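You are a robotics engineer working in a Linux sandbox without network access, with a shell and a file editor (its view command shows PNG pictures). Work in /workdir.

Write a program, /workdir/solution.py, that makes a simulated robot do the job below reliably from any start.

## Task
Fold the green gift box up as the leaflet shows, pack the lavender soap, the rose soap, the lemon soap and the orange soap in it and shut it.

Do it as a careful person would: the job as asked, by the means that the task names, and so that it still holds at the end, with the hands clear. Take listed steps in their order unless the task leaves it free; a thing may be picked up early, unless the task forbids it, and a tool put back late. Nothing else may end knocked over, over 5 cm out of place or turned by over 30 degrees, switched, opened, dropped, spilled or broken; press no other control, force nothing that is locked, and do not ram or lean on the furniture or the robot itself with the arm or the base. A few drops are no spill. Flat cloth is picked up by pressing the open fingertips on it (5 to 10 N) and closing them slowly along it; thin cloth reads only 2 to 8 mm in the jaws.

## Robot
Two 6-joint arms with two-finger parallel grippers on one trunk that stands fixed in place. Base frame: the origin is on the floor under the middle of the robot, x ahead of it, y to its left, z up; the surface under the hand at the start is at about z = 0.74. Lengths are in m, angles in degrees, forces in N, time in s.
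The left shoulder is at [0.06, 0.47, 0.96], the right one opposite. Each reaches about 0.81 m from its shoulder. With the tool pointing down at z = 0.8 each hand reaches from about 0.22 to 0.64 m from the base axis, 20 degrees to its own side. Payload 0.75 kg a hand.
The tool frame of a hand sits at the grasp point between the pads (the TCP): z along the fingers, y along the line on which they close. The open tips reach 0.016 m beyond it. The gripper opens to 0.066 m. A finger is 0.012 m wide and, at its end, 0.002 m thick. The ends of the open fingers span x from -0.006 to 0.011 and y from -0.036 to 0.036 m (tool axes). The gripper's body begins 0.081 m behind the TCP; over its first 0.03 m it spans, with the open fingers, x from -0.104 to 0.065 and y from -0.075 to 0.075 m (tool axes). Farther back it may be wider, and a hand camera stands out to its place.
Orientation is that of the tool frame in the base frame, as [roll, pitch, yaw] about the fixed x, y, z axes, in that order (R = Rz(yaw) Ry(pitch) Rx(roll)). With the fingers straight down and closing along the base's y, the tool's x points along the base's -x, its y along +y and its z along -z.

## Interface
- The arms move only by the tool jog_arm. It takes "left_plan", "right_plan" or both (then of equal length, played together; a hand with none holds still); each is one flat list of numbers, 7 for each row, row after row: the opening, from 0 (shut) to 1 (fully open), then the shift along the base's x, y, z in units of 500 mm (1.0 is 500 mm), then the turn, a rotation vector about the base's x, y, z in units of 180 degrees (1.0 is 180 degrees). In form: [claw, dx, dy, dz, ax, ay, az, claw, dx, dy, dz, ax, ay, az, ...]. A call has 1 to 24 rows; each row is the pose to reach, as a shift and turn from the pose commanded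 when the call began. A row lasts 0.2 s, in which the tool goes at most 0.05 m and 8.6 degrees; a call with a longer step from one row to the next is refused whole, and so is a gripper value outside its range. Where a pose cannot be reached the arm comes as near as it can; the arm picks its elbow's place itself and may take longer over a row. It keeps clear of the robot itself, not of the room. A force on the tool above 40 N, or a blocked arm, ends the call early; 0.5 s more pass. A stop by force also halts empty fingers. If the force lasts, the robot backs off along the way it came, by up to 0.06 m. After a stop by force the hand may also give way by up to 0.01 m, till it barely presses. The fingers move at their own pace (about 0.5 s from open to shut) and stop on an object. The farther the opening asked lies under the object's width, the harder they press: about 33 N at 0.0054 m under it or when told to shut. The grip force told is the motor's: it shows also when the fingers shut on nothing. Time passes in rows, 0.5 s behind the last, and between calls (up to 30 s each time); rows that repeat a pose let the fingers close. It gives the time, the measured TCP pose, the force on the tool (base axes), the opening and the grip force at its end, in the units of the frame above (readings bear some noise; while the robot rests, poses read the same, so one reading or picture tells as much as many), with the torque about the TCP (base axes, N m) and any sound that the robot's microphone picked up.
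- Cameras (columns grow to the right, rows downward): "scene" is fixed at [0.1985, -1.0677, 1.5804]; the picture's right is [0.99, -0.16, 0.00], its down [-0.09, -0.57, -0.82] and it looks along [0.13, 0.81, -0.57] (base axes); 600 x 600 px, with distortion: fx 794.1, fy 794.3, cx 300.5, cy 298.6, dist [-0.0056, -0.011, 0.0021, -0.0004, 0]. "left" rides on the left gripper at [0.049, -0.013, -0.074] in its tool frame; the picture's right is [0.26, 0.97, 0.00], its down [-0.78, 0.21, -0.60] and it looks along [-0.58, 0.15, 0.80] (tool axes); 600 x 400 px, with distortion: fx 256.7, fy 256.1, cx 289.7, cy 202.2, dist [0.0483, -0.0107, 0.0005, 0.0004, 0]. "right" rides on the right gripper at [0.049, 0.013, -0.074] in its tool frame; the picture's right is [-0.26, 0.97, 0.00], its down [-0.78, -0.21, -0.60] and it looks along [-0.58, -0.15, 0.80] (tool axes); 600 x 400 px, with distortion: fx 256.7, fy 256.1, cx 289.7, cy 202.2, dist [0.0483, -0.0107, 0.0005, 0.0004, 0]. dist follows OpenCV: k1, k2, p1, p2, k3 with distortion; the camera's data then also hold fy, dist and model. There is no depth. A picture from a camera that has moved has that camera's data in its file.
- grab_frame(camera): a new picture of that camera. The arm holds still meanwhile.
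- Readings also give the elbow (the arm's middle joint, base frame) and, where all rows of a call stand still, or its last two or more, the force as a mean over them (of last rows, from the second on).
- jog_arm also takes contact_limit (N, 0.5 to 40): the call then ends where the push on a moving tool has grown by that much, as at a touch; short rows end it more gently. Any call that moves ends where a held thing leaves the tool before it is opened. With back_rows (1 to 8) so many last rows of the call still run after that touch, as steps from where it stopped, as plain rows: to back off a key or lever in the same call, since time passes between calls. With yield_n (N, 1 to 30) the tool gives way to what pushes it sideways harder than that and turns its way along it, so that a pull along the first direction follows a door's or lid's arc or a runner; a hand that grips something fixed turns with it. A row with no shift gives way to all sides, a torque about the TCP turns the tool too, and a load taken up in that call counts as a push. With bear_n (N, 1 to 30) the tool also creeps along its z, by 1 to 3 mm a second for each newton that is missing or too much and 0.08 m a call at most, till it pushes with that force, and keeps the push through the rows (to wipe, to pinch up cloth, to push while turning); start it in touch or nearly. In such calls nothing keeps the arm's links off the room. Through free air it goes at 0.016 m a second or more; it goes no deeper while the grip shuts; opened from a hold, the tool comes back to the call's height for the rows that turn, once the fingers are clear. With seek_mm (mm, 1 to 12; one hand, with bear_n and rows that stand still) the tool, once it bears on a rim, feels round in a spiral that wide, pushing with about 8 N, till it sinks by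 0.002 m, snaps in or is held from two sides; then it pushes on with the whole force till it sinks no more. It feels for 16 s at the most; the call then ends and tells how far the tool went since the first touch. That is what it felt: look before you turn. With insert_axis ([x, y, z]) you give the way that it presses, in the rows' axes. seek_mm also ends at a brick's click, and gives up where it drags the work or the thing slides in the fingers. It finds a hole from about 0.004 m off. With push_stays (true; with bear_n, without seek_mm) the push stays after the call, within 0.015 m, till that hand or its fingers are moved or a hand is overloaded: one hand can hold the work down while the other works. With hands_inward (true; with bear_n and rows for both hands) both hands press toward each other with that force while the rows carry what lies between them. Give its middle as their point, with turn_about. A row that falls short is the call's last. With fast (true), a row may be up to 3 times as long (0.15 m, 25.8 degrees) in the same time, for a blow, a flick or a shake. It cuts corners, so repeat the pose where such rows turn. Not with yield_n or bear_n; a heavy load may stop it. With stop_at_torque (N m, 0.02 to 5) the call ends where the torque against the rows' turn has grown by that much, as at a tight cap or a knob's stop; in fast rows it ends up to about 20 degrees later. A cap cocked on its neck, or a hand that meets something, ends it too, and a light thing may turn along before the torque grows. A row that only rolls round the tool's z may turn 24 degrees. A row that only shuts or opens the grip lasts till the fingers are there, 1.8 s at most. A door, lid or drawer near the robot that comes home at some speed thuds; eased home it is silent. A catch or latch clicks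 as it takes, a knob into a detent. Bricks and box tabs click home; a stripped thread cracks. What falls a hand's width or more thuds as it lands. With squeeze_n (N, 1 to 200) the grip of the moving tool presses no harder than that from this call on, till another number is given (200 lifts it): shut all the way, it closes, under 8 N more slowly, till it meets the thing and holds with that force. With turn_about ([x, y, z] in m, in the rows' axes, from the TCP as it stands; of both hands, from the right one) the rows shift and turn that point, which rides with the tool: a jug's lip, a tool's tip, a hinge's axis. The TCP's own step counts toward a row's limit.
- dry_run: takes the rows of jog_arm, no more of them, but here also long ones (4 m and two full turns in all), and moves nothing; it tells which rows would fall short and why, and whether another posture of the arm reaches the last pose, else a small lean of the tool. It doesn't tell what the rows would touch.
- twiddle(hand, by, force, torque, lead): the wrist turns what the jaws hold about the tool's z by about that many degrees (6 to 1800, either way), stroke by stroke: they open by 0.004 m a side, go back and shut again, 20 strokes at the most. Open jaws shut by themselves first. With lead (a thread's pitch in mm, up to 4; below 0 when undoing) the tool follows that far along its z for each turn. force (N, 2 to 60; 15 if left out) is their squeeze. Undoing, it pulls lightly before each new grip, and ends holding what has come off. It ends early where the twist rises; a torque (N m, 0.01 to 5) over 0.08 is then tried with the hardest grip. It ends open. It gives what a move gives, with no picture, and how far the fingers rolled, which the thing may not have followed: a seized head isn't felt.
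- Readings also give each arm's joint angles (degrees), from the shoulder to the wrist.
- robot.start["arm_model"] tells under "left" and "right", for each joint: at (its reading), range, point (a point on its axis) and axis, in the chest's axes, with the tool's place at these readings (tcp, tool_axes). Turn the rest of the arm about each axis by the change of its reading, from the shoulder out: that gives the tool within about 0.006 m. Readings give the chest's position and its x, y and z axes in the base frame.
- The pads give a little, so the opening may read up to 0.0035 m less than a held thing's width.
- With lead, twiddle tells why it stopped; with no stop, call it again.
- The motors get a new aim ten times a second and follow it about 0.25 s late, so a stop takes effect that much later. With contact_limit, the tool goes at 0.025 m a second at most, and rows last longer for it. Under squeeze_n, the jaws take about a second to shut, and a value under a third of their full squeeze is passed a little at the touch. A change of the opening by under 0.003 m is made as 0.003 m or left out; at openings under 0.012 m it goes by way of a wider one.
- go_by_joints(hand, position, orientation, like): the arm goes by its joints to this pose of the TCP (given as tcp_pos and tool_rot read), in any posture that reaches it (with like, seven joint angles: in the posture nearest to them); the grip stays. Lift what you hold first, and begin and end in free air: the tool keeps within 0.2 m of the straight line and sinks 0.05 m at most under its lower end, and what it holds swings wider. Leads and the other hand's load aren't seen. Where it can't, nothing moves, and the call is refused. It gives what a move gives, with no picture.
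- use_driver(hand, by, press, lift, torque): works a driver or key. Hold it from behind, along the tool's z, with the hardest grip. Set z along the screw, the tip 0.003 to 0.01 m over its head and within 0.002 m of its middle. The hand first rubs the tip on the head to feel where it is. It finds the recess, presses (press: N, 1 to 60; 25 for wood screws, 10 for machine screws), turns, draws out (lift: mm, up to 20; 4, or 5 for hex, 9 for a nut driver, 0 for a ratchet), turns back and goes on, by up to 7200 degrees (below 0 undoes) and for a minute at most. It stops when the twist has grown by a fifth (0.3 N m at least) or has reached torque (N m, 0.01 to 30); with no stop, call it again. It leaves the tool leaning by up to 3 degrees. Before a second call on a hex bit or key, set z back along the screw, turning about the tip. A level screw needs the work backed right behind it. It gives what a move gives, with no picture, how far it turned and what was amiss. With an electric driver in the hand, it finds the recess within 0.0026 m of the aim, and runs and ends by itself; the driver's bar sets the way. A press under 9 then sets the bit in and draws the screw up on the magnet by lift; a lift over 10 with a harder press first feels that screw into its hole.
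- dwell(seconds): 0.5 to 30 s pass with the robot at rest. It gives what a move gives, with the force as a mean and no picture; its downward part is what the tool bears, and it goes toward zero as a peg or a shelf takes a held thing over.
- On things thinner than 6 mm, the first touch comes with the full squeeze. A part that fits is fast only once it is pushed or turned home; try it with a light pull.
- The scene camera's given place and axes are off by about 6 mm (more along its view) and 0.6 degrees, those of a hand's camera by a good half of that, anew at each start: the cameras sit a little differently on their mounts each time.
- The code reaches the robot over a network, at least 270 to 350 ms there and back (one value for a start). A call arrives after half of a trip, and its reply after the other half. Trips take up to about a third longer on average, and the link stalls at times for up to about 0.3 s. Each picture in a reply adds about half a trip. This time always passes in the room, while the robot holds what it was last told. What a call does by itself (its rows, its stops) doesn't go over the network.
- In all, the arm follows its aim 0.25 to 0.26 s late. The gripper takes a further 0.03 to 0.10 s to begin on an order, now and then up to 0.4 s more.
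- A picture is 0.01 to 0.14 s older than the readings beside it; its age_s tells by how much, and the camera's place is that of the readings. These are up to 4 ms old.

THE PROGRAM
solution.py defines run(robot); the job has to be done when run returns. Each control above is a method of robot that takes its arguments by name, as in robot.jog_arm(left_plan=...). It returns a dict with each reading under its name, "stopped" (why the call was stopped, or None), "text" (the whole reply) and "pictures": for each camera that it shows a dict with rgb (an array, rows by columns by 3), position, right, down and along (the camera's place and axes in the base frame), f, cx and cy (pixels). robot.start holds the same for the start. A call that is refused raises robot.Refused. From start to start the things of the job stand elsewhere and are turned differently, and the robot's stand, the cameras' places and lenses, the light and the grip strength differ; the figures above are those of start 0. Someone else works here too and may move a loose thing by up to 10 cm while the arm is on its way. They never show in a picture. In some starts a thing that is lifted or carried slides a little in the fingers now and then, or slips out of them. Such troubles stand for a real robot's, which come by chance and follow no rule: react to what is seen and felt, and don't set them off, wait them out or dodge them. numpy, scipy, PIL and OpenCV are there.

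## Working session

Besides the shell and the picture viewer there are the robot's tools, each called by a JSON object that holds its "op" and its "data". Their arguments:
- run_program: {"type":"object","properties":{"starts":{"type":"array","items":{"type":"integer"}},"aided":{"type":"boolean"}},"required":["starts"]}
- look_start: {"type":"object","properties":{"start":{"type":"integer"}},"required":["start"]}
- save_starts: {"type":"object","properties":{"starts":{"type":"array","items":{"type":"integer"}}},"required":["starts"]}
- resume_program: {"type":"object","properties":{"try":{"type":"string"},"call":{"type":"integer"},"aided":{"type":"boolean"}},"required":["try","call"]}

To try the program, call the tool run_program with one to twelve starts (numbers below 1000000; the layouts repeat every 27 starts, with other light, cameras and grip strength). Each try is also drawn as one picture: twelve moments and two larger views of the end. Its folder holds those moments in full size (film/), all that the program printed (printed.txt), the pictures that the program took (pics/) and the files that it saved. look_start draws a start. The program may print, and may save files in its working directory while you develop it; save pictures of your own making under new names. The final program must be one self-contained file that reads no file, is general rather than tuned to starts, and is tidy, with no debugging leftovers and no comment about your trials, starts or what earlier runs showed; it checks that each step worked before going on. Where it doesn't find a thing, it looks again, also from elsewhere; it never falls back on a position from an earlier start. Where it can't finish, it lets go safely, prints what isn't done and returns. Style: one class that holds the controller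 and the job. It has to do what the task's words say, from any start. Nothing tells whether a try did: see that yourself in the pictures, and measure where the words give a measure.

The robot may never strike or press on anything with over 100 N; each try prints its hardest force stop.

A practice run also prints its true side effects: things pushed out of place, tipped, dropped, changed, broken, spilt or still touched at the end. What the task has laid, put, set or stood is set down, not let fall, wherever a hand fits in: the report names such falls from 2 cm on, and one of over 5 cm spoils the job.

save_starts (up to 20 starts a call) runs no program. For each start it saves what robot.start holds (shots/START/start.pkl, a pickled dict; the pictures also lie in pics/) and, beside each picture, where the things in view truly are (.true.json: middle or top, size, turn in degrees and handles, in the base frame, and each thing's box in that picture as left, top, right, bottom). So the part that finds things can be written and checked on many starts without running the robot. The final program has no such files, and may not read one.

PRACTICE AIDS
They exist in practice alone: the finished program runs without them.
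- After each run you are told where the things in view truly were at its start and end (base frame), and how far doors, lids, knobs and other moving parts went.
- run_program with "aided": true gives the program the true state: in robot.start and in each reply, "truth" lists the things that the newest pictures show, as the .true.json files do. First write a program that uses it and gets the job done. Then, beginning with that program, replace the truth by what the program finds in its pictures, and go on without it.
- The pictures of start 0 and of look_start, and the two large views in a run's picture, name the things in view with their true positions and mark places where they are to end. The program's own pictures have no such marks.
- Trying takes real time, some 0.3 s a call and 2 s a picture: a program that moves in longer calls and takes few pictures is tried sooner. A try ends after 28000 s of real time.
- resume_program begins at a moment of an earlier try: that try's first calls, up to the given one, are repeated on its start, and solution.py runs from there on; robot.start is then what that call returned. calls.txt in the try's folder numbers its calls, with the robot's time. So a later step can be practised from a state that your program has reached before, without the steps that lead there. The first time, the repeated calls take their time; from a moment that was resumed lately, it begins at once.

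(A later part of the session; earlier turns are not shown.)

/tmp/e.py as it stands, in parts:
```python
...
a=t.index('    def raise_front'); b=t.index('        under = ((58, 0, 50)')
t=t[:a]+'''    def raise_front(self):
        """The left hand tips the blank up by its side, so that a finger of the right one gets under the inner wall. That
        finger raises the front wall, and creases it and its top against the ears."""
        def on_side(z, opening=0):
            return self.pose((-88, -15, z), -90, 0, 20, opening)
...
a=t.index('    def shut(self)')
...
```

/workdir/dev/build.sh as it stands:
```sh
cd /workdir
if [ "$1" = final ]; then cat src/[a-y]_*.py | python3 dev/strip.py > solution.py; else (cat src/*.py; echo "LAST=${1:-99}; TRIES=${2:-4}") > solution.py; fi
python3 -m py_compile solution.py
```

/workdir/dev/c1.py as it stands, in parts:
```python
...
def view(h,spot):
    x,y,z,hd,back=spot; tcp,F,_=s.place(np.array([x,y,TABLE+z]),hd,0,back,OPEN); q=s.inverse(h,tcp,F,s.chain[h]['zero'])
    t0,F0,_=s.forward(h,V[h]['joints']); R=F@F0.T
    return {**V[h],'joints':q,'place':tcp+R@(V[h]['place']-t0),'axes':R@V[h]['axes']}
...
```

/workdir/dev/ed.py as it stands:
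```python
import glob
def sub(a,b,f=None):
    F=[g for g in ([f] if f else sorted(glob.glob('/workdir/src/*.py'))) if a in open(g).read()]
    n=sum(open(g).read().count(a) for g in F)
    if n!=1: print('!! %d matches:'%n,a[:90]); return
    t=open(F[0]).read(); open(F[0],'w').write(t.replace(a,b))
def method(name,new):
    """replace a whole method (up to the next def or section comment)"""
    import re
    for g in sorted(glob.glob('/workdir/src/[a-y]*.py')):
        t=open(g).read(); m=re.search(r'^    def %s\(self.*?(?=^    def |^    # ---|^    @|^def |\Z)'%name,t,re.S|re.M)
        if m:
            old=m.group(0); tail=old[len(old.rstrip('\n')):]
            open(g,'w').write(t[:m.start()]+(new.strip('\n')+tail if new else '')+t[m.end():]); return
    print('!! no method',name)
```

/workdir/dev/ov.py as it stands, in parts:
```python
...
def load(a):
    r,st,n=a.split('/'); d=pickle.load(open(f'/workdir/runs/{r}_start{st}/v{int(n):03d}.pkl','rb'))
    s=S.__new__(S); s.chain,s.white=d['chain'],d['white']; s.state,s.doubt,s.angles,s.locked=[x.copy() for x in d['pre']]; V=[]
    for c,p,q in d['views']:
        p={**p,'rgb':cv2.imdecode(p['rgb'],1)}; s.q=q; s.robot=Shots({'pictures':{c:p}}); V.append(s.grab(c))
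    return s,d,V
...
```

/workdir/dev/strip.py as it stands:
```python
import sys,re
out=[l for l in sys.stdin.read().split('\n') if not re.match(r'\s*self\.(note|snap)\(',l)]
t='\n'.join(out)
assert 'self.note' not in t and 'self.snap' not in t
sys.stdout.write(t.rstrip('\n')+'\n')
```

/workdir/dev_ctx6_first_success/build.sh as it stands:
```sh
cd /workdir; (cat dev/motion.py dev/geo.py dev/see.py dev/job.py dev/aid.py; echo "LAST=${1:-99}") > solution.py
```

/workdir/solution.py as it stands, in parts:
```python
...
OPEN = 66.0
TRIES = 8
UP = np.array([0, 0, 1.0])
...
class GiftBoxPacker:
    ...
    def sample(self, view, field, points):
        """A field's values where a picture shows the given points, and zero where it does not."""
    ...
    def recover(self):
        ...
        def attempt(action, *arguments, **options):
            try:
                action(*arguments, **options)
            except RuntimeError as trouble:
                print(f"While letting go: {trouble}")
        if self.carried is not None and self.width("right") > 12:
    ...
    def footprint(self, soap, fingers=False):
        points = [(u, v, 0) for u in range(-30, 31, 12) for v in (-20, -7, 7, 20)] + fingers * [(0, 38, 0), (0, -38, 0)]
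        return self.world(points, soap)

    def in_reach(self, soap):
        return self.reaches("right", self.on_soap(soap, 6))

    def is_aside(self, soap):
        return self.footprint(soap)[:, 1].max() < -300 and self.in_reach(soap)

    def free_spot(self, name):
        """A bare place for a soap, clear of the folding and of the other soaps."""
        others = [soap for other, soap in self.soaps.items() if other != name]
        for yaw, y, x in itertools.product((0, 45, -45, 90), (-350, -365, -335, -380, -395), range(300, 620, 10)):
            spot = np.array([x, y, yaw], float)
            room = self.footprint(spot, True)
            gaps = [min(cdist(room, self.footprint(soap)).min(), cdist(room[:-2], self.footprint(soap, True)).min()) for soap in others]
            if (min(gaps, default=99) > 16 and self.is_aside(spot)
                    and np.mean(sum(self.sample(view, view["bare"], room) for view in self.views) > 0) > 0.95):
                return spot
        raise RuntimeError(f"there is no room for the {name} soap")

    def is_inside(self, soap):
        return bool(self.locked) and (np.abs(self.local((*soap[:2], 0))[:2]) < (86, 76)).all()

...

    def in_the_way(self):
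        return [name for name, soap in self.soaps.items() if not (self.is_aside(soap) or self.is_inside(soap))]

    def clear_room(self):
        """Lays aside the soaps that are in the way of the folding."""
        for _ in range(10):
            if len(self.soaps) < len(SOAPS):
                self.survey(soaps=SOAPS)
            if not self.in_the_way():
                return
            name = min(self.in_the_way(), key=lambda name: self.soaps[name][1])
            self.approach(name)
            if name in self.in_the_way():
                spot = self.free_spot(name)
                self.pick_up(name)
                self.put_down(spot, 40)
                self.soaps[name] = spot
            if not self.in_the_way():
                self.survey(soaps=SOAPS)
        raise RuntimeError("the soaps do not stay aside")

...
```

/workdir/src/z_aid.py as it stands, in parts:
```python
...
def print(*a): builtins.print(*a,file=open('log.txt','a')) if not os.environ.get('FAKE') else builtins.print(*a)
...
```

```bash
cd /workdir; for s in 147 155 157; do echo "### $s"; grep -B4 -A6 'not between' runs/065_start$s/log.txt | cut -c1-170; done; python3 - <<'E'
import json,glob
for d in sorted(glob.glob('shots/*'),key=lambda s:int(s.split('/')[1])):
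    L=None
    for f in glob.glob(d+'/**/*.true.json',recursive=True):
        t=json.load(open(f)); t=t if isinstance(t,list) else t.get('things',t)
        for x in t:
            if x['name']=='leaflet': L=x
    if L and int(d.split('/')[1])<27: print(d.split('/')[1],L['centre'],L.get('yaw'),L.get('size'))
E
```

```text
### 147
LOOK 59 r 364,-33,8 err 2,0,0 mis .02 bw=41/41 lf=63/64 lbe=84/86 llw=96/94 rbe=83/86 rlw=104/102 
   soaps lav 400,5,9(6,2,1) ros 324,-7,8(3,0,0) lem 402,-49,8(4,0,0) ora 380,-349,-1(3,0,0)
   soap ora 380,-350,-1(3,-1,0)
   ('soap',0.0) R -30,-319,3 lag -3,-3,-3 d -2,0,0  
Trying to pack the soaps: the orange soap is not between the fingers
RECOVER t 1182.8 959:pack_soaps|950:pack|896:pick_up
   home 0,0,3 [0.0, -0.2, -0.3, -0.0, 0.3, -0.1] 0,-1,3 [-0.1, -0.5, -0.0, -0.2, 0.2, 0.3]
LOOK 60 lr 364,-34,8 err 2,-1,0 mis .03/.03 bw=41/41 lf=63/64 lbe=85/86 llw=98/94 rbe=83/86 rlw=105/102 
   soaps lav 400,5,9(6,2,1) ros 324,-7,8(3,0,0) lem 402,-45,8(4,4,0) ora 387,-269,2(7,-1,0)
   soap ora 382,-269,2(2,-1,0)
   ('soap',39.3) R -14,-236,4 lag -1,1,-2 d -2,2,0  
### 155
== saved 16 t 1126.2 real 1479
== 16 pack the soaps
   soap lav 459,-351,0(3,-1,0)
   ('soap',0.0) R 59,-331,4 lag -2,-1,-2 d -3,1,0 b=0 
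Trying to pack the soaps: the lavender soap is not between the fingers
RECOVER t 1137.1 959:pack_soaps|950:pack|896:pick_up
   home 0,0,3 [0.2, -0.4, -0.1, -0.1, -0.1, 0.1] -1,0,1 [0.1, -0.5, 0.5, -0.2, -0.3, 0.4]
LOOK 54 lr 358,-32,8 err 3,-1,0 mis .03/.03 bw=41/41 lf=64/65 lbe=87/88 llw=93/89 rbe=87/89 rlw=104/102 
   soaps lav 477,-432,-6(6,-4,-1) ros 380,-350,0(0,-1,1) lem 541,-353,0(4,-2,0) ora 300,-350,0(1,-3,1)
   soap lav 475,-428,-5(4,0,0)
   ('soap',39.3) R 67,-409,3 lag 0,1,-3 d -3,1,0  
### 157
LOOK 60 r 357,-28,7 err 2,1,0 mis .02 bw=40/41 lf=62/63 lbe=84/86 llw=93/93 rbe=84/86 rlw=103/101 
   soaps lav 388,7,7(5,2,1) ros 317,-1,7(3,1,0) lem 393,-46,7(3,1,0) ora 462,-352,0(6,3,1)
   soap ora 460,-351,-1(4,4,0)
   ('soap',0.0) R 67,-331,4 lag -1,0,-2 d -2,-1,0  
Trying to pack the soaps: the orange soap is not between the fingers
RECOVER t 1199.7 959:pack_soaps|950:pack|896:pick_up
   home -1,1,1 [0.1, -0.4, 0.2, -0.1, -0.1, -0.1] -1,0,-1 [0.1, -0.2, 0.4, -0.1, -0.3, 0.0]
LOOK 61 lr 356,-27,7 err 1,2,1 mis .04/.04 bw=40/41 lf=63/63 lbe=85/86 llw=94/93 rbe=84/86 rlw=104/101 
   soaps lav 388,7,7(5,2,1) ros 317,-1,7(3,1,0) lem 392,-40,7(2,7,0) ora 496,-449,-2(8,0,1)
   soap ora 492,-444,-2(4,5,1)
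   ('soap',39.3) R 91,-427,4 lag 2,1,-2 d -1,-2,-1  
20 [0.639, 0.275, 0.873] -97.0 [0.42, 0.193, 0.265]
24 [0.633, 0.138, 0.873] -87.0 [0.42, 0.193, 0.265]
26 [0.648, 0.253, 0.873] -84.0 [0.42, 0.193, 0.265]
```

```bash
cd /workdir; sed -n '/== 3 fold/,/== saved 4/p' runs/065_start140/log.txt | grep -v home | cut -c1-120; sed -n '/== 3 fold/,/== saved 4/p' runs/065_start149/log.txt | grep -v home | cut -c1-120 | head -34; for d in runs/063*; do echo $d $(grep -c 'left side does not' $d/log.txt) $(grep -c 'right side does not' $d/log.txt) $(grep -c 'wing does not' $d/log.txt) $(grep -c 'flap does not come' $d/log.txt); done
```

```text
== 3 fold the left side up
LOOK 11 lr 396,17,9 err -6,0,0 mis .02 rs=83/82 
LOOK 12 r 404,14,9 err -5,-2,0 mis .02 rs=83/82 
   preload R 41,4 lag 6,5,4 d 11,4,-1 rs=82 rbe=-1 rfe=-1 
   4 R 40,10 lag 5,7,7 d 12,5,-1 ls=9 
   8 R 21,21 lag 22,0,15 d 14,6,-1 ls=0 
Trying to fold the left side up: the left side does not come off the table
RECOVER t 331.7 1052:fold_side|1020:fold_over|1003:pry
LOOK 13 lr 418,22,9 err -5,1,0 mis .07/.08/.03/.02 rs=83/82 
LOOK 14 r 411,18,9 err -5,-3,0 mis .02 rs=83/82 
   preload R 44,2 lag 4,5,3 d 9,4,-1  
   4 R 41,10 lag 4,6,6 d 12,4,-1 ls=9 
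   8 R 12,24 lag 31,-2,19 d 13,5,-2 ls=0 
Trying to fold the left side up: the left side does not come off the table
RECOVER t 377.1 1052:fold_side|1020:fold_over|1003:pry
LOOK 15 lr 421,23,8 err -5,1,0 mis .08/.09/.03/.02 ls=3/0 rs=83/82 
LOOK 16 r 411,21,7 err -5,-2,0 mis .02 rs=83/82 
   preload R 45,3 lag 3,5,4 d 8,3,-1  
   4 R 40,11 lag 5,7,7 d 13,4,-2 ls=10 
   8 R 37,16 lag 7,7,9 d 13,4,-2 ls=15 
   12 R 15,24 lag 28,-2,14 d 13,4,-2 ls=0 
Trying to fold the left side up: the left side does not come off the table
RECOVER t 423.8 1052:fold_side|1020:fold_over|1003:pry
LOOK 17 lr 422,24,6 err -5,0,0 mis .08/.09/.03/.02 rs=83/82 
LOOK 18 r 412,19,6 err -5,-2,1 mis .02 rs=83/82 
   preload R 44,4 lag 4,5,4 d 9,4,-1  
   4 R 41,10 lag 4,7,6 d 11,4,-2 ls=10 
   8 R 39,15 lag 5,7,8 d 12,5,-2 ls=16 
   12 R 39,18 lag 5,7,7 d 12,5,-2 ls=20 
   16 R 37,22 lag 6,6,7 d 12,5,-2  
LOOK 19 r 415,22,4 err -5,-2,1 mis .02 ls=5/5 rs=84/82 
   under R 46,2 lag -9,5,2 d 6,1,-1 ls=6 
   up R 6,23 lag -12,6,-3 d 6,1,-1 ls=78 
   arc R -22,20 lag -7,8,8 d 10,2,-1 ls=139 lbe=-8 lfe=-8 
LOOK 20 r 421,24,3 err -6,-1,1 mis .02/.02/.02/.21 ls=84/84 lfe=-20/-1 rs=83/82 
LOOK 21 lr 423,25,2 err -5,0,1 mis .02 ls=85/84 lfe=-16/-1 rs=83/82 
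== saved 4 t 522.8 real 620
== 3 fold the left side up
LOOK 10 lr 398,15,16 err 2,-1,0 mis .02 rs=82/82 
LOOK 11 lr 404,15,9 err 2,-1,0 mis .02 rs=82/82 
LOOK 12 r 408,14,10 err 5,0,0 mis .02 rs=82/82 
   preload R 44,3 lag 4,5,4 d 1,4,0 rs=82 rfe=-1 rbe=-1 
   4 R 42,7 lag 3,5,4 d 2,5,0 ls=7 
   8 R 39,13 lag 6,5,6 d 4,5,0 ls=14 
   12 R 38,15 lag 5,5,4 d 4,5,0 ls=16 
   16 R 38,17 lag 4,4,2 d 5,5,0 ls=18 
   20 R 19,22 lag 21,-7,4 d 4,5,0 ls=2 
Trying to fold the left side up: the left side does not come off the table
RECOVER t 326.6 1052:fold_side|1020:fold_over|1003:pry
LOOK 13 lr 417,18,9 err 2,-1,0 mis .07/.07/.03/.02 ls=3/2 rs=82/82 
LOOK 14 r 410,21,9 err 4,-1,0 mis .02 rs=82/82 
   preload R 46,2 lag 2,4,3 d -2,3,-1  
   4 R 40,9 lag 5,4,6 d 3,4,-1 ls=12 
   8 R 40,13 lag 5,5,6 d 3,4,-1 ls=17 
   12 R 39,16 lag 5,5,5 d 3,4,-1 ls=20 
   16 R 37,19 lag 5,4,4 d 3,4,-1 ls=25 
   20 R 37,21 lag 4,3,1 d 3,3,-1  
   23 R 36,22 lag 4,1,-1 d 3,3,0 ls=30 
LOOK 15 r 418,22,10 err 5,0,0 mis .01 ls=9/10 rs=82/82 
   under R 44,1 lag -6,5,2 d -2,1,0 ls=11 
   up R 4,25 lag -10,6,-2 d 2,2,-1 ls=73 
   arc R -26,20 lag -3,6,8 d 4,2,-1 ls=139 lfe=-8 lbe=-8 
LOOK 16 r 428,24,8 err 5,0,0 mis .02/.02/.02/.22 ls=84/84 rs=83/82 
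LOOK 17 lr 427,24,8 err 2,-1,0 mis .02 ls=85/84 rs=81/82 
== saved 4 t 427.4 real 510
runs/063_start1 0 0 0 0
runs/063_start110 0 0 0 0
runs/063_start114 0 0 0 0
runs/063_start116 0 0 0 0
runs/063_start118 1 0 0 0
runs/063_start119 0 0 0 0
runs/063_start121 1 0 0 0
runs/063_start123 1 0 0 0
runs/063_start126 1 0 0 0
runs/063_start9 0 0 0 0
```

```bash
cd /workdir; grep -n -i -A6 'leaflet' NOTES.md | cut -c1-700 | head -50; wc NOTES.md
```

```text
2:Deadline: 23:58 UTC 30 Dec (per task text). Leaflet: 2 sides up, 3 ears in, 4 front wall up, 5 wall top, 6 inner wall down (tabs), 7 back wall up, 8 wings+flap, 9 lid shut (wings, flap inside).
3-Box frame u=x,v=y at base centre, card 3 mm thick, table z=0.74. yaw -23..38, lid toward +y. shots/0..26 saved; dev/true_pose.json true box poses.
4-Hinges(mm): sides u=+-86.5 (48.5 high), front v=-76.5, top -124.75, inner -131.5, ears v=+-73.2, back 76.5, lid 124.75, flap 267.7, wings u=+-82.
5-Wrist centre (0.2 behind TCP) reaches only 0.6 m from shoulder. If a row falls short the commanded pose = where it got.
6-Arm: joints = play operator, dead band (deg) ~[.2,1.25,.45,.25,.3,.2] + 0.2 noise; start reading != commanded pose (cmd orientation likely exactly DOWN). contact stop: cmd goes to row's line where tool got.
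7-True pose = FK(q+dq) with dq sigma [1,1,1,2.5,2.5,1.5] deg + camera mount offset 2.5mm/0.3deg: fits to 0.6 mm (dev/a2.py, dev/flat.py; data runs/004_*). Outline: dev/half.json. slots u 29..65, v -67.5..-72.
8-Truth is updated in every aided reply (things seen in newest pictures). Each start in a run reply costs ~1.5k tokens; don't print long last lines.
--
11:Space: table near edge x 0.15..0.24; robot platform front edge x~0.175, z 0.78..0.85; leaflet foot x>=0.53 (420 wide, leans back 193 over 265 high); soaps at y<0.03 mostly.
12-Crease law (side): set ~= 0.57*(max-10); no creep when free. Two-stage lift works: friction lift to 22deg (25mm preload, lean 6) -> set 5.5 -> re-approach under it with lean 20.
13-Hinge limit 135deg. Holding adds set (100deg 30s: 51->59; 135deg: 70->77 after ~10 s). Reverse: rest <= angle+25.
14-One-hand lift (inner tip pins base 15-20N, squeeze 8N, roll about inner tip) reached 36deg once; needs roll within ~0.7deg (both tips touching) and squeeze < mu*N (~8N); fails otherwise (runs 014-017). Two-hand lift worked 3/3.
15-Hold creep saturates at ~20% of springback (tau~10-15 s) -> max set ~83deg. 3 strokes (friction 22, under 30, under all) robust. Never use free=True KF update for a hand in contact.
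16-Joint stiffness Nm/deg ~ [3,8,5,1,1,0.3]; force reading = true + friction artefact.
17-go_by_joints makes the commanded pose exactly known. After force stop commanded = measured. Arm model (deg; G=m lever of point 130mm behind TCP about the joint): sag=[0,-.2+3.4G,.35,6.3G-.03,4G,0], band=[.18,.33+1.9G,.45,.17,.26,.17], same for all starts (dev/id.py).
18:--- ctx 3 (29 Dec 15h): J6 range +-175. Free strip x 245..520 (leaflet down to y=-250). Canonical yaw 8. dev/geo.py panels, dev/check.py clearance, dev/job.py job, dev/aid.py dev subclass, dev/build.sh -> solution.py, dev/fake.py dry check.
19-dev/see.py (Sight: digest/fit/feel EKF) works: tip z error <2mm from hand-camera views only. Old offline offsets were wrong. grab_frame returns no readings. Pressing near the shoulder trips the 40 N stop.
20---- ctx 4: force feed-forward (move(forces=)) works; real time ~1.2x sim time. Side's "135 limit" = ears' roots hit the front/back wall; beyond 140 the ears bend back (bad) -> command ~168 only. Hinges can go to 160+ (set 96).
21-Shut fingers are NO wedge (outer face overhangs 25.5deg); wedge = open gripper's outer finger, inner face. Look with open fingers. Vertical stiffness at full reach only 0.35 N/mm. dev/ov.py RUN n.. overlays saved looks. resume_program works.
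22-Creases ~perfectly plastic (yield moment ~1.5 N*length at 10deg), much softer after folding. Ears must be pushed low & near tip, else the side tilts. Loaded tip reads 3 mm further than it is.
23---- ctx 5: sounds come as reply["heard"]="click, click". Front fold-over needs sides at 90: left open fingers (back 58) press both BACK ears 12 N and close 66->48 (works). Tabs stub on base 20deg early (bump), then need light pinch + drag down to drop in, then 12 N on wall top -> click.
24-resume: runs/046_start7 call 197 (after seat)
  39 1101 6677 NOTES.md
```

```bash
cd /workdir; cat src/c_see.py
```

```text
    # ---------------------------------------------------------------- the pictures

    @property
    def box(self):
        return self.state[BOX]

    def world(self, points, box=None):
        x, y, yaw = self.box if box is None else box
        return np.asarray(points, float) @ yawed(yaw).T + [x, y, TABLE]

    def local(self, points):
        return (np.asarray(points, float) - [*self.box[:2], TABLE]) @ yawed(self.box[2])

    def cast(self, picture):
        """A camera's colour cast, from a picture that shows mostly the table."""
        pixels = picture["rgb"][picture["rgb"].max(2) < 253].astype(float)
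        logs = np.log(pixels[pixels.min(1) >= np.percentile(pixels.min(1), 85)] + 8)
        return np.median(logs - logs[:, 1:2], 0)

    def grab(self, camera):
        """A new picture with what is needed of it: its tints, where it shows card or bare table, and the card's edges."""
        picture = self.robot.grab_frame(camera=camera)["pictures"][camera]
        image = cv2.GaussianBlur(picture["rgb"].astype(np.float32), (0, 0), 0.8)
        logs, light, peak = np.log(image + 8), image.min(2), image.max(2)
        level, tint = np.percentile(light, 93), logs - logs[..., 1:2] - self.white[camera]
        green = ndimage.binary_opening((tint[..., 0] < -0.3) & (tint[..., 2] < -0.1), np.ones((3, 3)))
        bare = (np.abs(tint).max(2) < 0.13) & (light > 0.4 * level) | (peak > 250) & (light > 200)
        view = dict(camera=camera, picture=picture, green=green, bare=bare, place=np.array(picture["position"]) * 1000,
                    tint=(tint[..., 0] + 1j * tint[..., 2]) * (peak > 0.3 * level),
                    axes=rot(log(np.c_[picture["right"], picture["down"], picture["along"]])),
                    joints=self.joints(camera) if camera in HANDS else None)
        slope = np.dstack([cv2.Sobel(image[..., 0], cv2.CV_32F, *order) for order in ((1, 0), (0, 1))]) / 8
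        steep = np.linalg.norm(slope, axis=2)
        y, x = np.nonzero(ndimage.binary_dilation(green, iterations=4) & (steep > 4))
        at, normal = np.c_[x, y], slope[y, x] / steep[y, x, None]

        def beside(field, distance):
            return ndimage.map_coordinates(field.astype(np.float32), (at + distance * normal).T[::-1], order=1)

        before, here, after = beside(steep, -1), steep[y, x], beside(steep, 1)
        keep = (here > before) & (here >= after) & (beside(bare, 4) > 0.6) & (beside(green, -4) > 0.6)
        edges = (at + normal * (0.5 * (before - after) / (before - 2 * here + after - 1e-6))[:, None])[keep]
        step = len(edges) // 500 + 1
        view["edges"], view["normals"] = self.rays(view, edges[::step])[:, :2] * picture["f"], normal[keep][::step]
        brown = (tint[..., 0] - 1.7 * tint[..., 2] > 0.4) & (tint[..., 0] > -0.2) & (image[..., 0] > 0.15 * level)
        brown &= ~ndimage.maximum_filter(ndimage.minimum_filter(brown, 11), 19) & ndimage.maximum_filter(green, 11)
        cuts = np.argwhere(brown)[:, ::-1]
        view["cuts"] = self.rays(view, cuts[::len(cuts) // 300 + 1])[:, :2] * picture["f"]
        return view

    def rays(self, view, pixels):
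        picture = view["picture"]
        lens = np.array([[picture["f"], 0, picture["cx"]], [0, picture["fy"], picture["cy"]], [0, 0, 1]])
        if not len(pixels):
            return np.zeros((0, 3))
        flat = cv2.undistortPoints(np.asarray(pixels, float)[:, None], lens, np.array(picture["dist"], float))[:, 0]
        return np.c_[flat, np.ones(len(flat))]

    def camera(self, view, state):
        """Where the camera of a view truly was, and its axes."""
        mount = state[MOUNT[view["camera"]]]
        place, axes = view["place"] + view["axes"] @ mount[:3], view["axes"] @ rot(np.radians(mount[3:]))
        if view["joints"] is not None:
            tcp, frame, _ = self.forward(view["camera"], view["joints"])
            true_tcp, true_frame, _ = self.forward(view["camera"], view["joints"] + np.radians(state[OFFSET[view["camera"]]]))
            turn = true_frame @ frame.T
            place, axes = true_tcp + turn @ (place - tcp), turn @ axes
        return place, axes

    def sample(self, view, field, points):
        """A field's values where a picture shows the given points, and zero where it does not."""
        (place, axes), picture = self.camera(view, self.state), view["picture"]
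        x, y, z = np.moveaxis((points - place) @ axes, -1, 0)
        z = np.maximum(z, 1)
        square = np.minimum((x * x + y * y) / (z * z), 3)
        scale = picture["f"] * (1 + square * (picture["dist"][0] + square * picture["dist"][1])) / z
        rows, columns = y * scale + picture["cy"] + 1.5, x * scale + picture["cx"] + 1.5
        return np.pad(field, 1)[np.clip(rows, 0, field.shape[0] + 1).astype(int), np.clip(columns, 0, field.shape[1] + 1).astype(int)]

    def seen_from(self, view, state, angles):
        """Each panel's turn and shift in the camera's frame."""
        place, axes = self.camera(view, state)
        turn, shift = axes.T @ yawed(state[2]), axes.T @ ([*state[:2], TABLE] - place)
        return {name: (turn @ frame, turn @ origin + shift) for name, (frame, origin) in folded(angles).items()}

    def depths(self, panels, rays):
        """How far ahead each of a camera's rays meets the first panel."""
        first = np.full(len(rays), np.inf)
        for name, (frame, shift) in panels.items():
            planes = SLABS[name][0]
            normals = planes[:, :3] @ frame.T
            rate = normals @ rays.T
            depth = (planes[:, 3] + normals @ shift)[:, None] / (rate + 1e-12)
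            enter, leave = np.where(rate < 0, depth, 0).max(0), np.where(rate < 0, np.inf, depth).min(0)
            first = np.minimum(first, np.where(enter < leave, enter, np.inf))
        return first

    def moved(self, panels, owners, points):
        frames, shifts = (np.array(part)[owners] for part in zip(*panels.values()))
        return np.einsum("nij,nj->ni", frames, points) + shifts

    def lines(self, view, panels, kind):
        """The panels' outline (kind 1) or cut faces (kind 2) as a camera would see them: owner, point, pixel, normal."""
        focus = view["picture"]["f"]
        owners = np.concatenate([np.full(len(SLABS[name][kind]), k) for k, name in enumerate(panels)])
        rim = np.vstack([SLABS[name][kind] for name in panels])
        points, ways = self.moved(panels, owners, rim[:, :3]), self.moved(panels, owners, rim[:, :3] + rim[:, 3:])
        keep = points[:, 2] > 0.45 * np.linalg.norm(points, axis=1)
        owners, rim, points, ways = owners[keep], rim[keep], points[keep], ways[keep]
        rays = points / points[:, 2:]
        normals = np.cross(ways / ways[:, 2:] - rays, UP)
        normals /= np.linalg.norm(normals, axis=1)[:, None] + 1e-12
        if kind == 1:
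            ahead, behind = (self.depths(panels, rays + normals * sign * 0.25 / focus) < np.inf for sign in (1, -1))
            normals[ahead] *= -1
            keep = ahead != behind
        else:
            keep = self.depths(panels, rays) > points[:, 2] - 2
        return owners[keep], rim[keep, :3], rays[keep, :2] * focus, normals[keep, :2]

    def matches(self, view, panels, scale):
        """Pairs the edges and cut faces in a picture with the nearest ones of the panels."""
        found = []
        for kind, seen, facing, worth in ((1, view["edges"], view["normals"], 1), (2, view["cuts"], 0 * view["cuts"], 0.4)):
            owners, points, pixels, normals = self.lines(view, panels, kind)
            if len(pixels) and len(seen):
                stretch = (15 + 2 * scale) * (kind == 1)
                apart, nearest = cKDTree(np.c_[pixels, stretch * normals]).query(np.c_[seen, stretch * facing])
                found.append((seen, owners[nearest], points[nearest], normals[nearest],
                              worth * (apart < 10 + 3 * scale), np.full(len(seen), scale + 2.0 * (kind == 2))))
        return [np.concatenate(part) for part in zip(*found)]

    def fit(self, views, angles, loose, doubt):
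        """Fits the state and the loose creases, each with its spread, to the outlines seen."""
        size = len(self.state)
        prior = np.r_[self.state, [angles[name] for name in loose]]
        trust = block_diag(np.linalg.inv(doubt), np.diag(np.array(list(loose.values()), float) ** -2))
        values, indices = prior.copy(), np.arange(len(prior))

        def creases(trial):
            return {**angles, **dict(zip(loose, trial[size:]))}

        for scale in np.repeat((25, 12, 6, 3, 1.5, 1, 1), 2):
            known, pull = trust.copy(), trust @ (prior - values)
            for view in views:
                matches = self.matches(view, self.seen_from(view, values, creases(values)), scale)
                if not matches:
                    continue
                seen, owners, points, normals, worth, width = matches

                def miss(trial):
                    at = self.moved(self.seen_from(view, trial, creases(trial)), owners, points)
                    return np.sum((seen - at[:, :2] / at[:, 2:] * view["picture"]["f"]) * normals, 1)

                error, slopes = miss(values), np.zeros((len(seen), len(values)))
                for k in np.r_[indices[BOX], indices[MOUNT[view["camera"]]], indices[OFFSET[view["camera"]]], indices[size:]]:
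                    slopes[:, k] = (error - miss(values + 0.02 * (indices == k))) / 0.02
                weight = worth / (1 + (error / width) ** 2) ** 2 / (12 * min(scale, 3) ** 2)
                known += slopes.T @ (slopes * weight[:, None])
                pull += slopes.T @ (error * weight)
            values += np.linalg.solve(known, pull)
        return values[:size], np.linalg.inv(known)[:size, :size], creases(values)

    def misfit(self, views, state, angles):
        """The share of the card's pixels that a state and crease angles do not explain. Green things apart from the
        box and white things inside it do not count."""
        wrong = total = 40
        for view in views:
            y, x = np.mgrid[:view["green"].shape[0]:5, :view["green"].shape[1]:5].reshape(2, -1)
            covered = self.depths(self.seen_from(view, state, angles), self.rays(view, np.c_[x, y])) < np.inf
            for mask, right in ((view["green"], covered), (view["bare"], ~covered)):
                patch = ndimage.label(mask)[0][y, x]
                share = np.bincount(patch, right) / np.maximum(np.bincount(patch), 1)
                amiss = np.sum((patch > 0) & (share[patch] > 0.1) & ~right)
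                wrong, total = wrong + amiss, total + amiss
            total += np.sum(covered & view["green"][y, x])
        return wrong / total

    def stray(self, views, state, angles):
        """The share of the cut faces in pictures that lie where the box would have none."""
        apart = [cdist(view["cuts"], self.lines(view, self.seen_from(view, state, angles), 2)[2]).min(1, initial=99) for view in views]
        return np.mean(np.r_[np.concatenate(apart), [0] * 30] > 4)

    def explain(self, views, guesses, moved, limit):
        """Fits the box to pictures, starting from each guess of some creases in turn, and takes the best fit over if it
        is good enough."""
        doubt = self.doubt + np.diag(np.r_[moved, moved, moved / 4, [0.05] * 12, [0] * 18] ** 2)
        loose = {name: 6 for name, angle in self.angles.items() if abs(angle) > 3 and name not in self.locked}
        fits = [self.fit(views, {**self.angles, **guess}, {**loose, **dict.fromkeys(guess, 12)}, doubt) for guess in guesses or [{}]]
        misfits = [self.misfit(views, state, angles) for state, _, angles in fits]
        self.note(misfits=misfits, fits=fits)
        if min(misfits) < limit:
            scores = [misfit + 0.06 * self.stray(views, state, angles) + 3e-5 * sum(abs(angles[name] - self.angles[name]) for name in PANELS)
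                      for misfit, (state, _, angles) in zip(misfits, fits)]
            self.state, self.doubt, self.angles = fits[np.argmin(scores)]
            self.angles["base"] *= self.angles["base"] > 12
        return min(misfits) < limit

    def look(self, hand, guesses=(), moved=6):
        """Measures the box from near by with a hand's camera."""
        if not self.explain([self.grab(hand)], guesses, moved, 0.25):
            raise RuntimeError("the box is not as it was")

    def search(self, views):
        """Puts the box where on the table its panels cover the most card and the least bare table."""
        points = []
        for name, (frame, shift) in folded(self.angles).items():
            rim = SLABS[name][1][::16, :3]
            points.extend((0.85 * rim + 0.15 * rim.mean(0)) @ frame.T + shift)
        grid, best = np.mgrid[200:620:10, -160:380:10, :1].reshape(3, -1).T, -np.inf
        for yaw in range(-70, 71, 5):
            cloud = self.world(points, (0, 0, yaw)) + grid[:, None]
            score = sum(self.sample(view, view["green"].astype(int) - view["bare"], cloud).sum(1) for view in views)
            if score.max() > best:
                best, self.box[:] = score.max(), (*grid[score.argmax(), :2], yaw)

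    def learn(self, miss, noise):
        """Corrects the state by a measurement, given as what any state misses it by. Wild ones are left out."""
        error = miss(self.state)
        slopes = np.array([error - miss(self.state + 0.02 * unit) for unit in np.eye(len(self.state))]).T / 0.02
        trust = np.linalg.inv(slopes @ self.doubt @ slopes.T + noise ** 2 * np.eye(len(error)))
        self.note(learnt=(error, trust))
        if error @ trust @ error < 25:
            gain = self.doubt @ slopes.T @ trust
            self.state, self.doubt = self.state + gain @ error, self.doubt - gain @ slopes @ self.doubt

    def feel(self, hand, height):
        """Takes in that the lowest corner of a hand's fingers rests on a surface."""
        corners = np.array([(x, sign * (self.width(hand) / 2 + 2), 16) for x in (-1, 8) for sign in (1, -1)])

        def miss(state):
            tcp, frame, _ = self.forward(hand, self.joints(hand) + np.radians(state[OFFSET[hand]]))
            return np.array([TABLE + height - tcp[2] - (corners @ frame[2]).min()])
        self.learn(miss, 1)

    def sight_fingers(self, hand, views):
        """Takes in where a hand's camera sees the corners of its open fingertips."""
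        view = next(view for view in views if view["camera"] == hand)
        light = np.max([other["picture"]["rgb"].max(2) for other in views if other["camera"] == hand], 0)
        light, picture = cv2.GaussianBlur(light.astype(np.float32), (0, 0), 0.8), view["picture"]
        for sign in (1, -1):
            def ray(state):
                tcp, frame, _ = self.forward(hand, view["joints"] + np.radians(state[OFFSET[hand]]))
                place, axes = self.camera(view, state)
                point = (tcp + frame @ [8.3, sign * 33.7, 16] - place) @ axes
                return point[:2] / point[2]
            x, y = (ray(self.state) * picture["f"] + [picture["cx"] - 35, picture["cy"] - 35]).astype(int)
            patch = light[y:y + 70, x:x + 70]
            dark = np.argwhere(ndimage.binary_opening(patch < 1.3 * np.percentile(patch, 10) + 12))[:, ::-1] + [x, y]
            ahead = dark @ [-sign * (1 if (sign < 0) == (hand == "left") else 0.3), -1]
            seen = self.rays(view, [dark[np.argsort(-ahead)[:3]].mean(0)])[0, :2]
            self.learn(lambda state: (seen - ray(state)) * picture["f"], 1.5)

    def soaps_in(self, view, floor=0):
        """The x, y and yaw of each soap that a picture shows whole: two ends of its colour that span its size."""
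        (place, axes), found = self.camera(view, self.state), {}
        for name, (colour, _) in SOAPS.items():
            ratio = view["tint"] / colour
            patches = ndimage.label(ndimage.binary_opening((ratio.real > 0.5) & (np.abs(np.angle(ratio, deg=True)) < 15)))[0]
            sizes, ends, best = np.bincount(patches.ravel()), [], 7
            for label in [label for label in np.argsort(-sizes)[:9] if label and sizes[label] > 25]:
                rays = self.rays(view, np.argwhere(patches == label)[:, ::-1]) @ axes.T
                if rays[:, 2].max() < -0.3:
                    ends.append((place + rays * (TABLE + floor + 9 - place[2]) / rays[:, 2:])[:, :2].astype(np.float32))
            for one, other in itertools.combinations(ends, 2):
                centre, size, yaw = cv2.minAreaRect(np.vstack([one, other]))
                between = yawed(yaw)[:2, :2].T @ (one.mean(0) - other.mean(0))
                if abs(between[1]) > abs(between[0]):
                    size, between, yaw = size[::-1], between[::-1], yaw + 90
                flanks = np.abs(yawed(yaw)[:2, :2].T @ (centre - place[:2])) * 18 / (place[2] - TABLE - floor - 9)
                miss = np.abs(size - 0.85 * flanks - (59, 39)).max()
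                if miss < best and 40 < abs(between[0]) < 58 and abs(between[1]) < 5:
                    best, found[name] = miss, np.array([*centre, (yaw + 90) % 180 - 90])
        return found
```

```bash
cd /workdir; cp -r src dev/src_ctx13_start; python3 - <<'E'
exec(open('dev/ed.py').read())
sub('''    def is_aside(self, soap):
        return self.footprint(soap)[:, 1].max() < -300 and self.in_reach(soap)
''','''    def is_aside(self, soap, margin=0):
        return self.footprint(soap)[:, 1].max() < -300 - margin and self.in_reach(soap)
''')
sub('''            if (min(gaps, default=99) > 16 and self.is_aside(spot)
                    and np.mean(sum(self.sample(view, view["bare"], room) for view in self.views) > 0) > 0.95):
                return spot
''','''            if min(gaps, default=99) > 16 and self.is_aside(spot, 10):
                vacated = cdist(room, self.footprint(self.soaps[name])).min(1) < 15
                if np.mean(vacated + sum(self.sample(view, view["bare"], room) for view in self.views) > 0) > 0.95:
                    return spot
''')
sub('''    def in_the_way(self):
        return [name for name, soap in self.soaps.items() if not (self.is_aside(soap) or self.is_inside(soap))]
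''','''    def in_the_way(self, margin=0):
        return [name for name, soap in self.soaps.items() if not (self.is_aside(soap, margin) or self.is_inside(soap))]
''')
sub('''            if name in self.in_the_way():
                spot''','''            if name in self.in_the_way(10):
                spot''')
sub('TRIES = 8','TRIES = 10')
E
sh dev/build.sh final; wc solution.py; python3 - <<'E'
import ast,re
src=open('/workdir/solution.py').read(); t=ast.parse(src)
# unused locals / methods / constants
for f in ast.walk(t):
    if isinstance(f,ast.FunctionDef):
        st={n.id for n in ast.walk(f) if isinstance(n,ast.Name) and isinstance(n.ctx,ast.Store)}|{a.arg for a in f.args.args}|{g.name for g in ast.walk(f) if isinstance(g,ast.FunctionDef) and g is not f}
        ld={n.id for n in ast.walk(f) if isinstance(n,ast.Name) and isinstance(n.ctx,ast.Load)}
        u=st-ld-{'_','self'}
        if u: print(f.name,u)
        if len(re.findall(r'\b'+f.name+r'\b',src))<2: print('unused',f.name)
for n in t.body:
    if isinstance(n,ast.Assign):
        for x in n.targets:
            if len(re.findall(r'\b'+x.id+r'\b',src))<2: print('unused const',x.id)
print(max(map(len,src.split('\n'))), sum(len(l)>130 for l in src.split('\n')))
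E
grep -n 'max(40)\|^import\|^from' solution.py
```

```text
 1364  9029 75403 solution.py
unused run
unused __init__
144 21
2:import itertools
3:import re
4:from functools import partial
6:import cv2
7:import numpy as np
8:from scipy import ndimage
9:from scipy.linalg import block_diag
10:from scipy.spatial import cKDTree
11:from scipy.spatial.distance import cdist
12:from scipy.spatial.transform import Rotation
```

```bash
cd /workdir; python3 - <<'E'
exec(open('dev/ed.py').read())
sub('''            except RuntimeError as trouble:
                print(f"Trying to {what}''','''            except (RuntimeError, ValueError, LookupError) as trouble:
                print(f"Trying to {what}''')
E
sh dev/build.sh final; cp solution.py dev/final_v1.py
```

```text
(no output)
```

{"op": "run_program", "data": {"starts": [166,178,183,185,186,187,188,163,171,179]}}

```text
start 166: the program ran to its end; ended at 1407 s after 589 calls; force stops 0; side effects: none; picture: runs/066_start166/film.png
truly, at the start (base frame, m): green gift box middle [0.311, 0.092, 0.741], turned -1.0 degrees; lavender soap middle [0.405, -0.182, 0.749], turned 7.0 degrees; green gift box inside top [0.311, 0.094, 0.743], turned -1.0 degrees; rose soap middle [0.512, -0.066, 0.749], turned -107.0 degrees; lemon soap middle [0.541, -0.16, 0.749], turned 129.0 degrees; orange soap middle [0.47, -0.356, 0.749], turned 43.0 degrees; green gift box right side middle [0.422, 0.09, 0.741], turned to 0.0 degrees (shut 90.0, open 0.0); green gift box front wall middle [0.309, -0.009, 0.741], turned to -0.0 degrees (shut 90.0, open 0.0); green gift box back wall middle [0.313, 0.193, 0.741], turned to -0.0 degrees (shut 90.0, open 0.0); green gift box right front ear middle [0.419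, -0.013, 0.741], turned to -0.0 degrees (shut 90.0, open 0.0); green gift box wall top middle [0.308, -0.036, 0.741], turned to -0.0 degrees (shut 90.0, open 0.0); green gift box right back ear middle [0.424, 0.19, 0.741], turned to 0.0 degrees (shut 90.0, open 0.0); green gift box left side middle [0.201, 0.094, 0.741], turned to 0.0 degrees (shut 90.0, open 0.0); green gift box inner wall middle [0.308, -0.063, 0.741], turned to 0.0 degrees (shut 90.0, open 0.0); green gift box left front ear middle [0.198, -0.008, 0.741], turned to -0.0 degrees (shut 90.0, open 0.0); green gift box left back ear middle [0.203, 0.195, 0.741], turned to 0.0 degrees (shut 90.0, open 0.0)
truly, at the end (base frame, m): green gift box middle [0.365, -0.03, 0.741], turned 7.0 degrees; green gift box wall top middle [0.374, -0.103, 0.79], turned to 85.4 degrees (shut 90.0, open 0.0); green gift box lid flap middle [0.373, -0.095, 0.769], turned to 86.8 degrees (shut 90.0, open 0.0); green gift box front wall middle [0.374, -0.106, 0.766], turned to 89.4 degrees (shut 90.0, open 0.0); green gift box inner wall middle [0.373, -0.099, 0.766], turned to 93.8 degrees (shut 90.0, open 0.0); green gift box lid middle [0.364, -0.023, 0.789], turned to 92.8 degrees (shut 90.0, open 0.0); green gift box left lid wing middle [0.284, -0.035, 0.771], turned to 93.6 degrees (shut 90.0, open 0.0); green gift box left side middle [0.279, -0.04, 0.766], turned to 89.6 degrees (shut 90.0, open 0.0); green gift box right side middle [0.451, -0.019, 0.766], turned to 89.6 degrees (shut 90.0, open 0.0); green gift box back wall middle [0.356, 0.047, 0.766], turned to 87.4 degrees (shut 90.0, open 0.0); leaflet middle [0.692, 0.191, 0.873], turned -79.0 degrees
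truly, parts that move: green gift box right side turns from 90 (shut) to 0 (open) degrees: 0 at the start, 0 to 138 on the way, 89.6 at the end; green gift box front wall turns from 90 (shut) to 0 (open) degrees: -0 at the start, -0 to 92.7 on the way, 89.4 at the end; green gift box back wall turns from 90 (shut) to 0 (open) degrees: -0 at the start, -0.9 to 91.5 on the way, 87.4 at the end; green gift box right front ear turns from 90 (shut) to 0 (open) degrees: -0 at the start, -7.2 to 143.6 on the way, 89.6 at the end; green gift box wall top turns from 90 (shut) to 0 (open) degrees: -0 at the start, -0.1 to 95 on the way, 85.4 at the end; green gift box right back ear turns from 90 (shut) to 0 (open) degrees: 0 at the start, -7.1 to 155.2 on the way, 89.4 at the end; green gift box left side turns from 90 (shut) to 0 (open) degrees: 0 at the start, 0 to 139.1 on the way, 89.6 at the end; green gift box inner wall turns from 90 (shut) to 0 (open) degrees: 0 at the start, 0 to 113.5 on the way, 93.8 at the end
Trying to fold the inner wall down: stopped in row 12 (right hand): the held thing left the tool; the commanded pose is now the measured one
The box is folded, packed and shut.

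start 178: the program ran to its end; ended at 1250 s after 556 calls; force stops 0; side effects: none; picture: runs/066_start178/film.png
truly, at the start (base frame, m): green gift box middle [0.438, 0.18, 0.741], turned -21.0 degrees; lavender soap middle [0.471, -0.239, 0.749], turned 139.0 degrees; green gift box inside top [0.438, 0.182, 0.743], turned -21.0 degrees; rose soap middle [0.34, -0.115, 0.749], turned -12.0 degrees; lemon soap middle [0.265, -0.202, 0.749], turned 87.0 degrees; orange soap middle [0.548, -0.144, 0.749], turned 100.0 degrees; green gift box left front ear middle [0.298, 0.124, 0.741], turned to -0.0 degrees (shut 90.0, open 0.0); green gift box left side middle [0.334, 0.22, 0.741], turned to 0.0 degrees (shut 90.0, open 0.0); green gift box front wall middle [0.402, 0.086, 0.741], turned to -0.0 degrees (shut 90.0, open 0.0); green gift box wall top middle [0.392, 0.061, 0.741], turned to -0.0 degrees (shut 90.0, open 0.0); green gift box inner wall middle [0.382, 0.035, 0.741], turned to 0.0 degrees (shut 90.0, open 0.0); green gift box left back ear middle [0.37, 0.313, 0.741], turned to 0.0 degrees (shut 90.0, open 0.0); green gift box back wall middle [0.474, 0.274, 0.741], turned to -0.0 degrees (shut 90.0, open 0.0); green gift box right front ear middle [0.504, 0.045, 0.741], turned to -0.0 degrees (shut 90.0, open 0.0); green gift box right side middle [0.541, 0.141, 0.741], turned to 0.0 degrees (shut 90.0, open 0.0); green gift box right back ear middle [0.577, 0.234, 0.741], turned to 0.0 degrees (shut 90.0, open 0.0)
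truly, at the end (base frame, m): green gift box middle [0.354, -0.039, 0.741], turned 6.0 degrees; green gift box wall top middle [0.362, -0.112, 0.79], turned to 86.4 degrees (shut 90.0, open 0.0); green gift box left front ear middle [0.305, -0.118, 0.766], turned to 89.6 degrees (shut 90.0, open 0.0); green gift box front wall middle [0.362, -0.116, 0.766], turned to 89.4 degrees (shut 90.0, open 0.0); green gift box lid flap middle [0.361, -0.104, 0.768], turned to 86.6 degrees (shut 90.0, open 0.0); green gift box inner wall middle [0.361, -0.109, 0.766], turned to 92.7 degrees (shut 90.0, open 0.0); green gift box lid middle [0.353, -0.032, 0.789], turned to 93.1 degrees (shut 90.0, open 0.0); green gift box left lid wing middle [0.273, -0.043, 0.77], turned to 93.9 degrees (shut 90.0, open 0.0); green gift box left side middle [0.268, -0.048, 0.766], turned to 89.6 degrees (shut 90.0, open 0.0); green gift box right side middle [0.44, -0.03, 0.766], turned to 89.6 degrees (shut 90.0, open 0.0); green gift box back wall middle [0.346, 0.038, 0.766], turned to 87.5 degrees (shut 90.0, open 0.0)
truly, parts that move: green gift box left front ear turns from 90 (shut) to 0 (open) degrees: -0 at the start, -7.9 to 143.7 on the way, 89.6 at the end; green gift box left side turns from 90 (shut) to 0 (open) degrees: 0 at the start, 0 to 138.3 on the way, 89.6 at the end; green gift box front wall turns from 90 (shut) to 0 (open) degrees: -0 at the start, -0 to 92.7 on the way, 89.4 at the end; green gift box wall top turns from 90 (shut) to 0 (open) degrees: -0 at the start, -0.1 to 98.3 on the way, 86.4 at the end; green gift box inner wall turns from 90 (shut) to 0 (open) degrees: 0 at the start, 0 to 110.8 on the way, 92.7 at the end; green gift box left back ear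 turns from 90 (shut) to 0 (open) degrees: 0 at the start, -7.9 to 148.9 on the way, 89.4 at the end; green gift box back wall turns from 90 (shut) to 0 (open) degrees: -0 at the start, -1 to 91.6 on the way, 87.5 at the end; green gift box right front ear turns from 90 (shut) to 0 (open) degrees: -0 at the start, -3.7 to 145.8 on the way, 89.6 at the end
The box is folded, packed and shut.

start 183: the program ran to its end; ended at 1373 s after 616 calls; force stops 0; side effects: none; picture: runs/066_start183/film.png
truly, at the start (base frame, m): green gift box middle [0.459, 0.198, 0.741], turned 32.0 degrees; lavender soap middle [0.346, -0.054, 0.749], turned 102.0 degrees; green gift box inside top [0.459, 0.2, 0.743], turned 32.0 degrees; rose soap middle [0.456, -0.098, 0.749], turned 118.0 degrees; lemon soap middle [0.54, -0.14, 0.749], turned -3.0 degrees; orange soap middle [0.325, -0.143, 0.749], turned 22.0 degrees; green gift box back wall middle [0.407, 0.284, 0.741], turned to -0.0 degrees (shut 90.0, open 0.0); green gift box left back ear middle [0.313, 0.226, 0.741], turned to 0.0 degrees (shut 90.0, open 0.0); green gift box right back ear middle [0.501, 0.341, 0.741], turned to 0.0 degrees (shut 90.0, open 0.0); green gift box left side middle [0.365, 0.14, 0.741], turned to 0.0 degrees (shut 90.0, open 0.0); green gift box lid middle [0.356, 0.365, 0.741], turned to 0.0 degrees (shut 90.0, open 0.0); green gift box right side middle [0.554, 0.256, 0.741], turned to 0.0 degrees (shut 90.0, open 0.0); green gift box left lid wing middle [0.27, 0.315, 0.741], turned to 0.0 degrees (shut 90.0, open 0.0); green gift box right lid wing middle [0.44, 0.421, 0.741], turned to 0.0 degrees (shut 90.0, open 0.0); green gift box front wall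 middle [0.512, 0.112, 0.741], turned to -0.0 degrees (shut 90.0, open 0.0); green gift box wall top middle [0.527, 0.089, 0.741], turned to -0.0 degrees (shut 90.0, open 0.0)
truly, at the end (base frame, m): green gift box middle [0.36, -0.041, 0.741], turned 7.0 degrees; green gift box inside top [0.36, -0.04, 0.743], turned 7.0 degrees; green gift box wall top middle [0.369, -0.114, 0.79], turned to 86.9 degrees (shut 90.0, open 0.0); green gift box front wall middle [0.37, -0.118, 0.766], turned to 89.4 degrees (shut 90.0, open 0.0); green gift box inner wall middle [0.369, -0.11, 0.766], turned to 92.2 degrees (shut 90.0, open 0.0); green gift box lid flap middle [0.368, -0.106, 0.764], turned to 84.8 degrees (shut 90.0, open 0.0); green gift box lid middle [0.359, -0.034, 0.786], turned to 94.9 degrees (shut 90.0, open 0.0); green gift box left lid wing middle [0.279, -0.047, 0.768], turned to 91.9 degrees (shut 90.0, open 0.0); green gift box left side middle [0.275, -0.052, 0.766], turned to 91.2 degrees (shut 90.0, open 0.0); green gift box right side middle [0.446, -0.03, 0.766], turned to 89.6 degrees (shut 90.0, open 0.0); green gift box back wall middle [0.35, 0.036, 0.766], turned to 87.6 degrees (shut 90.0, open 0.0)
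truly, parts that move: green gift box back wall turns from 90 (shut) to 0 (open) degrees: -0 at the start, -0.9 to 90.7 on the way, 87.6 at the end; green gift box left back ear turns from 90 (shut) to 0 (open) degrees: 0 at the start, -14 to 145.9 on the way, 89.5 at the end; green gift box right back ear turns from 90 (shut) to 0 (open) degrees: 0 at the start, -6.3 to 152.1 on the way, 89.4 at the end; green gift box left side turns from 90 (shut) to 0 (open) degrees: 0 at the start, 0 to 141.3 on the way, 91.2 at the end; green gift box lid turns from 90 (shut) to 0 (open) degrees: 0 at the start, -0.5 to 94.9 on the way, 94.9 at the end; green gift box right side turns from 90 (shut) to 0 (open) degrees: 0 at the start, 0 to 137.6 on the way, 89.6 at the end; green gift box left lid wing turns from 90 (shut) to 0 (open) degrees: 0 at the start, 0 to 154 on the way, 91.9 at the end; green gift box right lid wing turns from 90 (shut) to 0 (open) degrees: 0 at the start, 0 to 172 on the way, 102.5 at the end
Trying to lay the soaps aside: the orange soap is not between the fingers
Trying to fold the left side up: the left side does not come off the table
The box is folded, packed and shut.

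start 185: the program ran to its end; ended at 1598 s after 737 calls; force stops 2, the hardest at 41 N; side effects: none; picture: runs/066_start185/film.png
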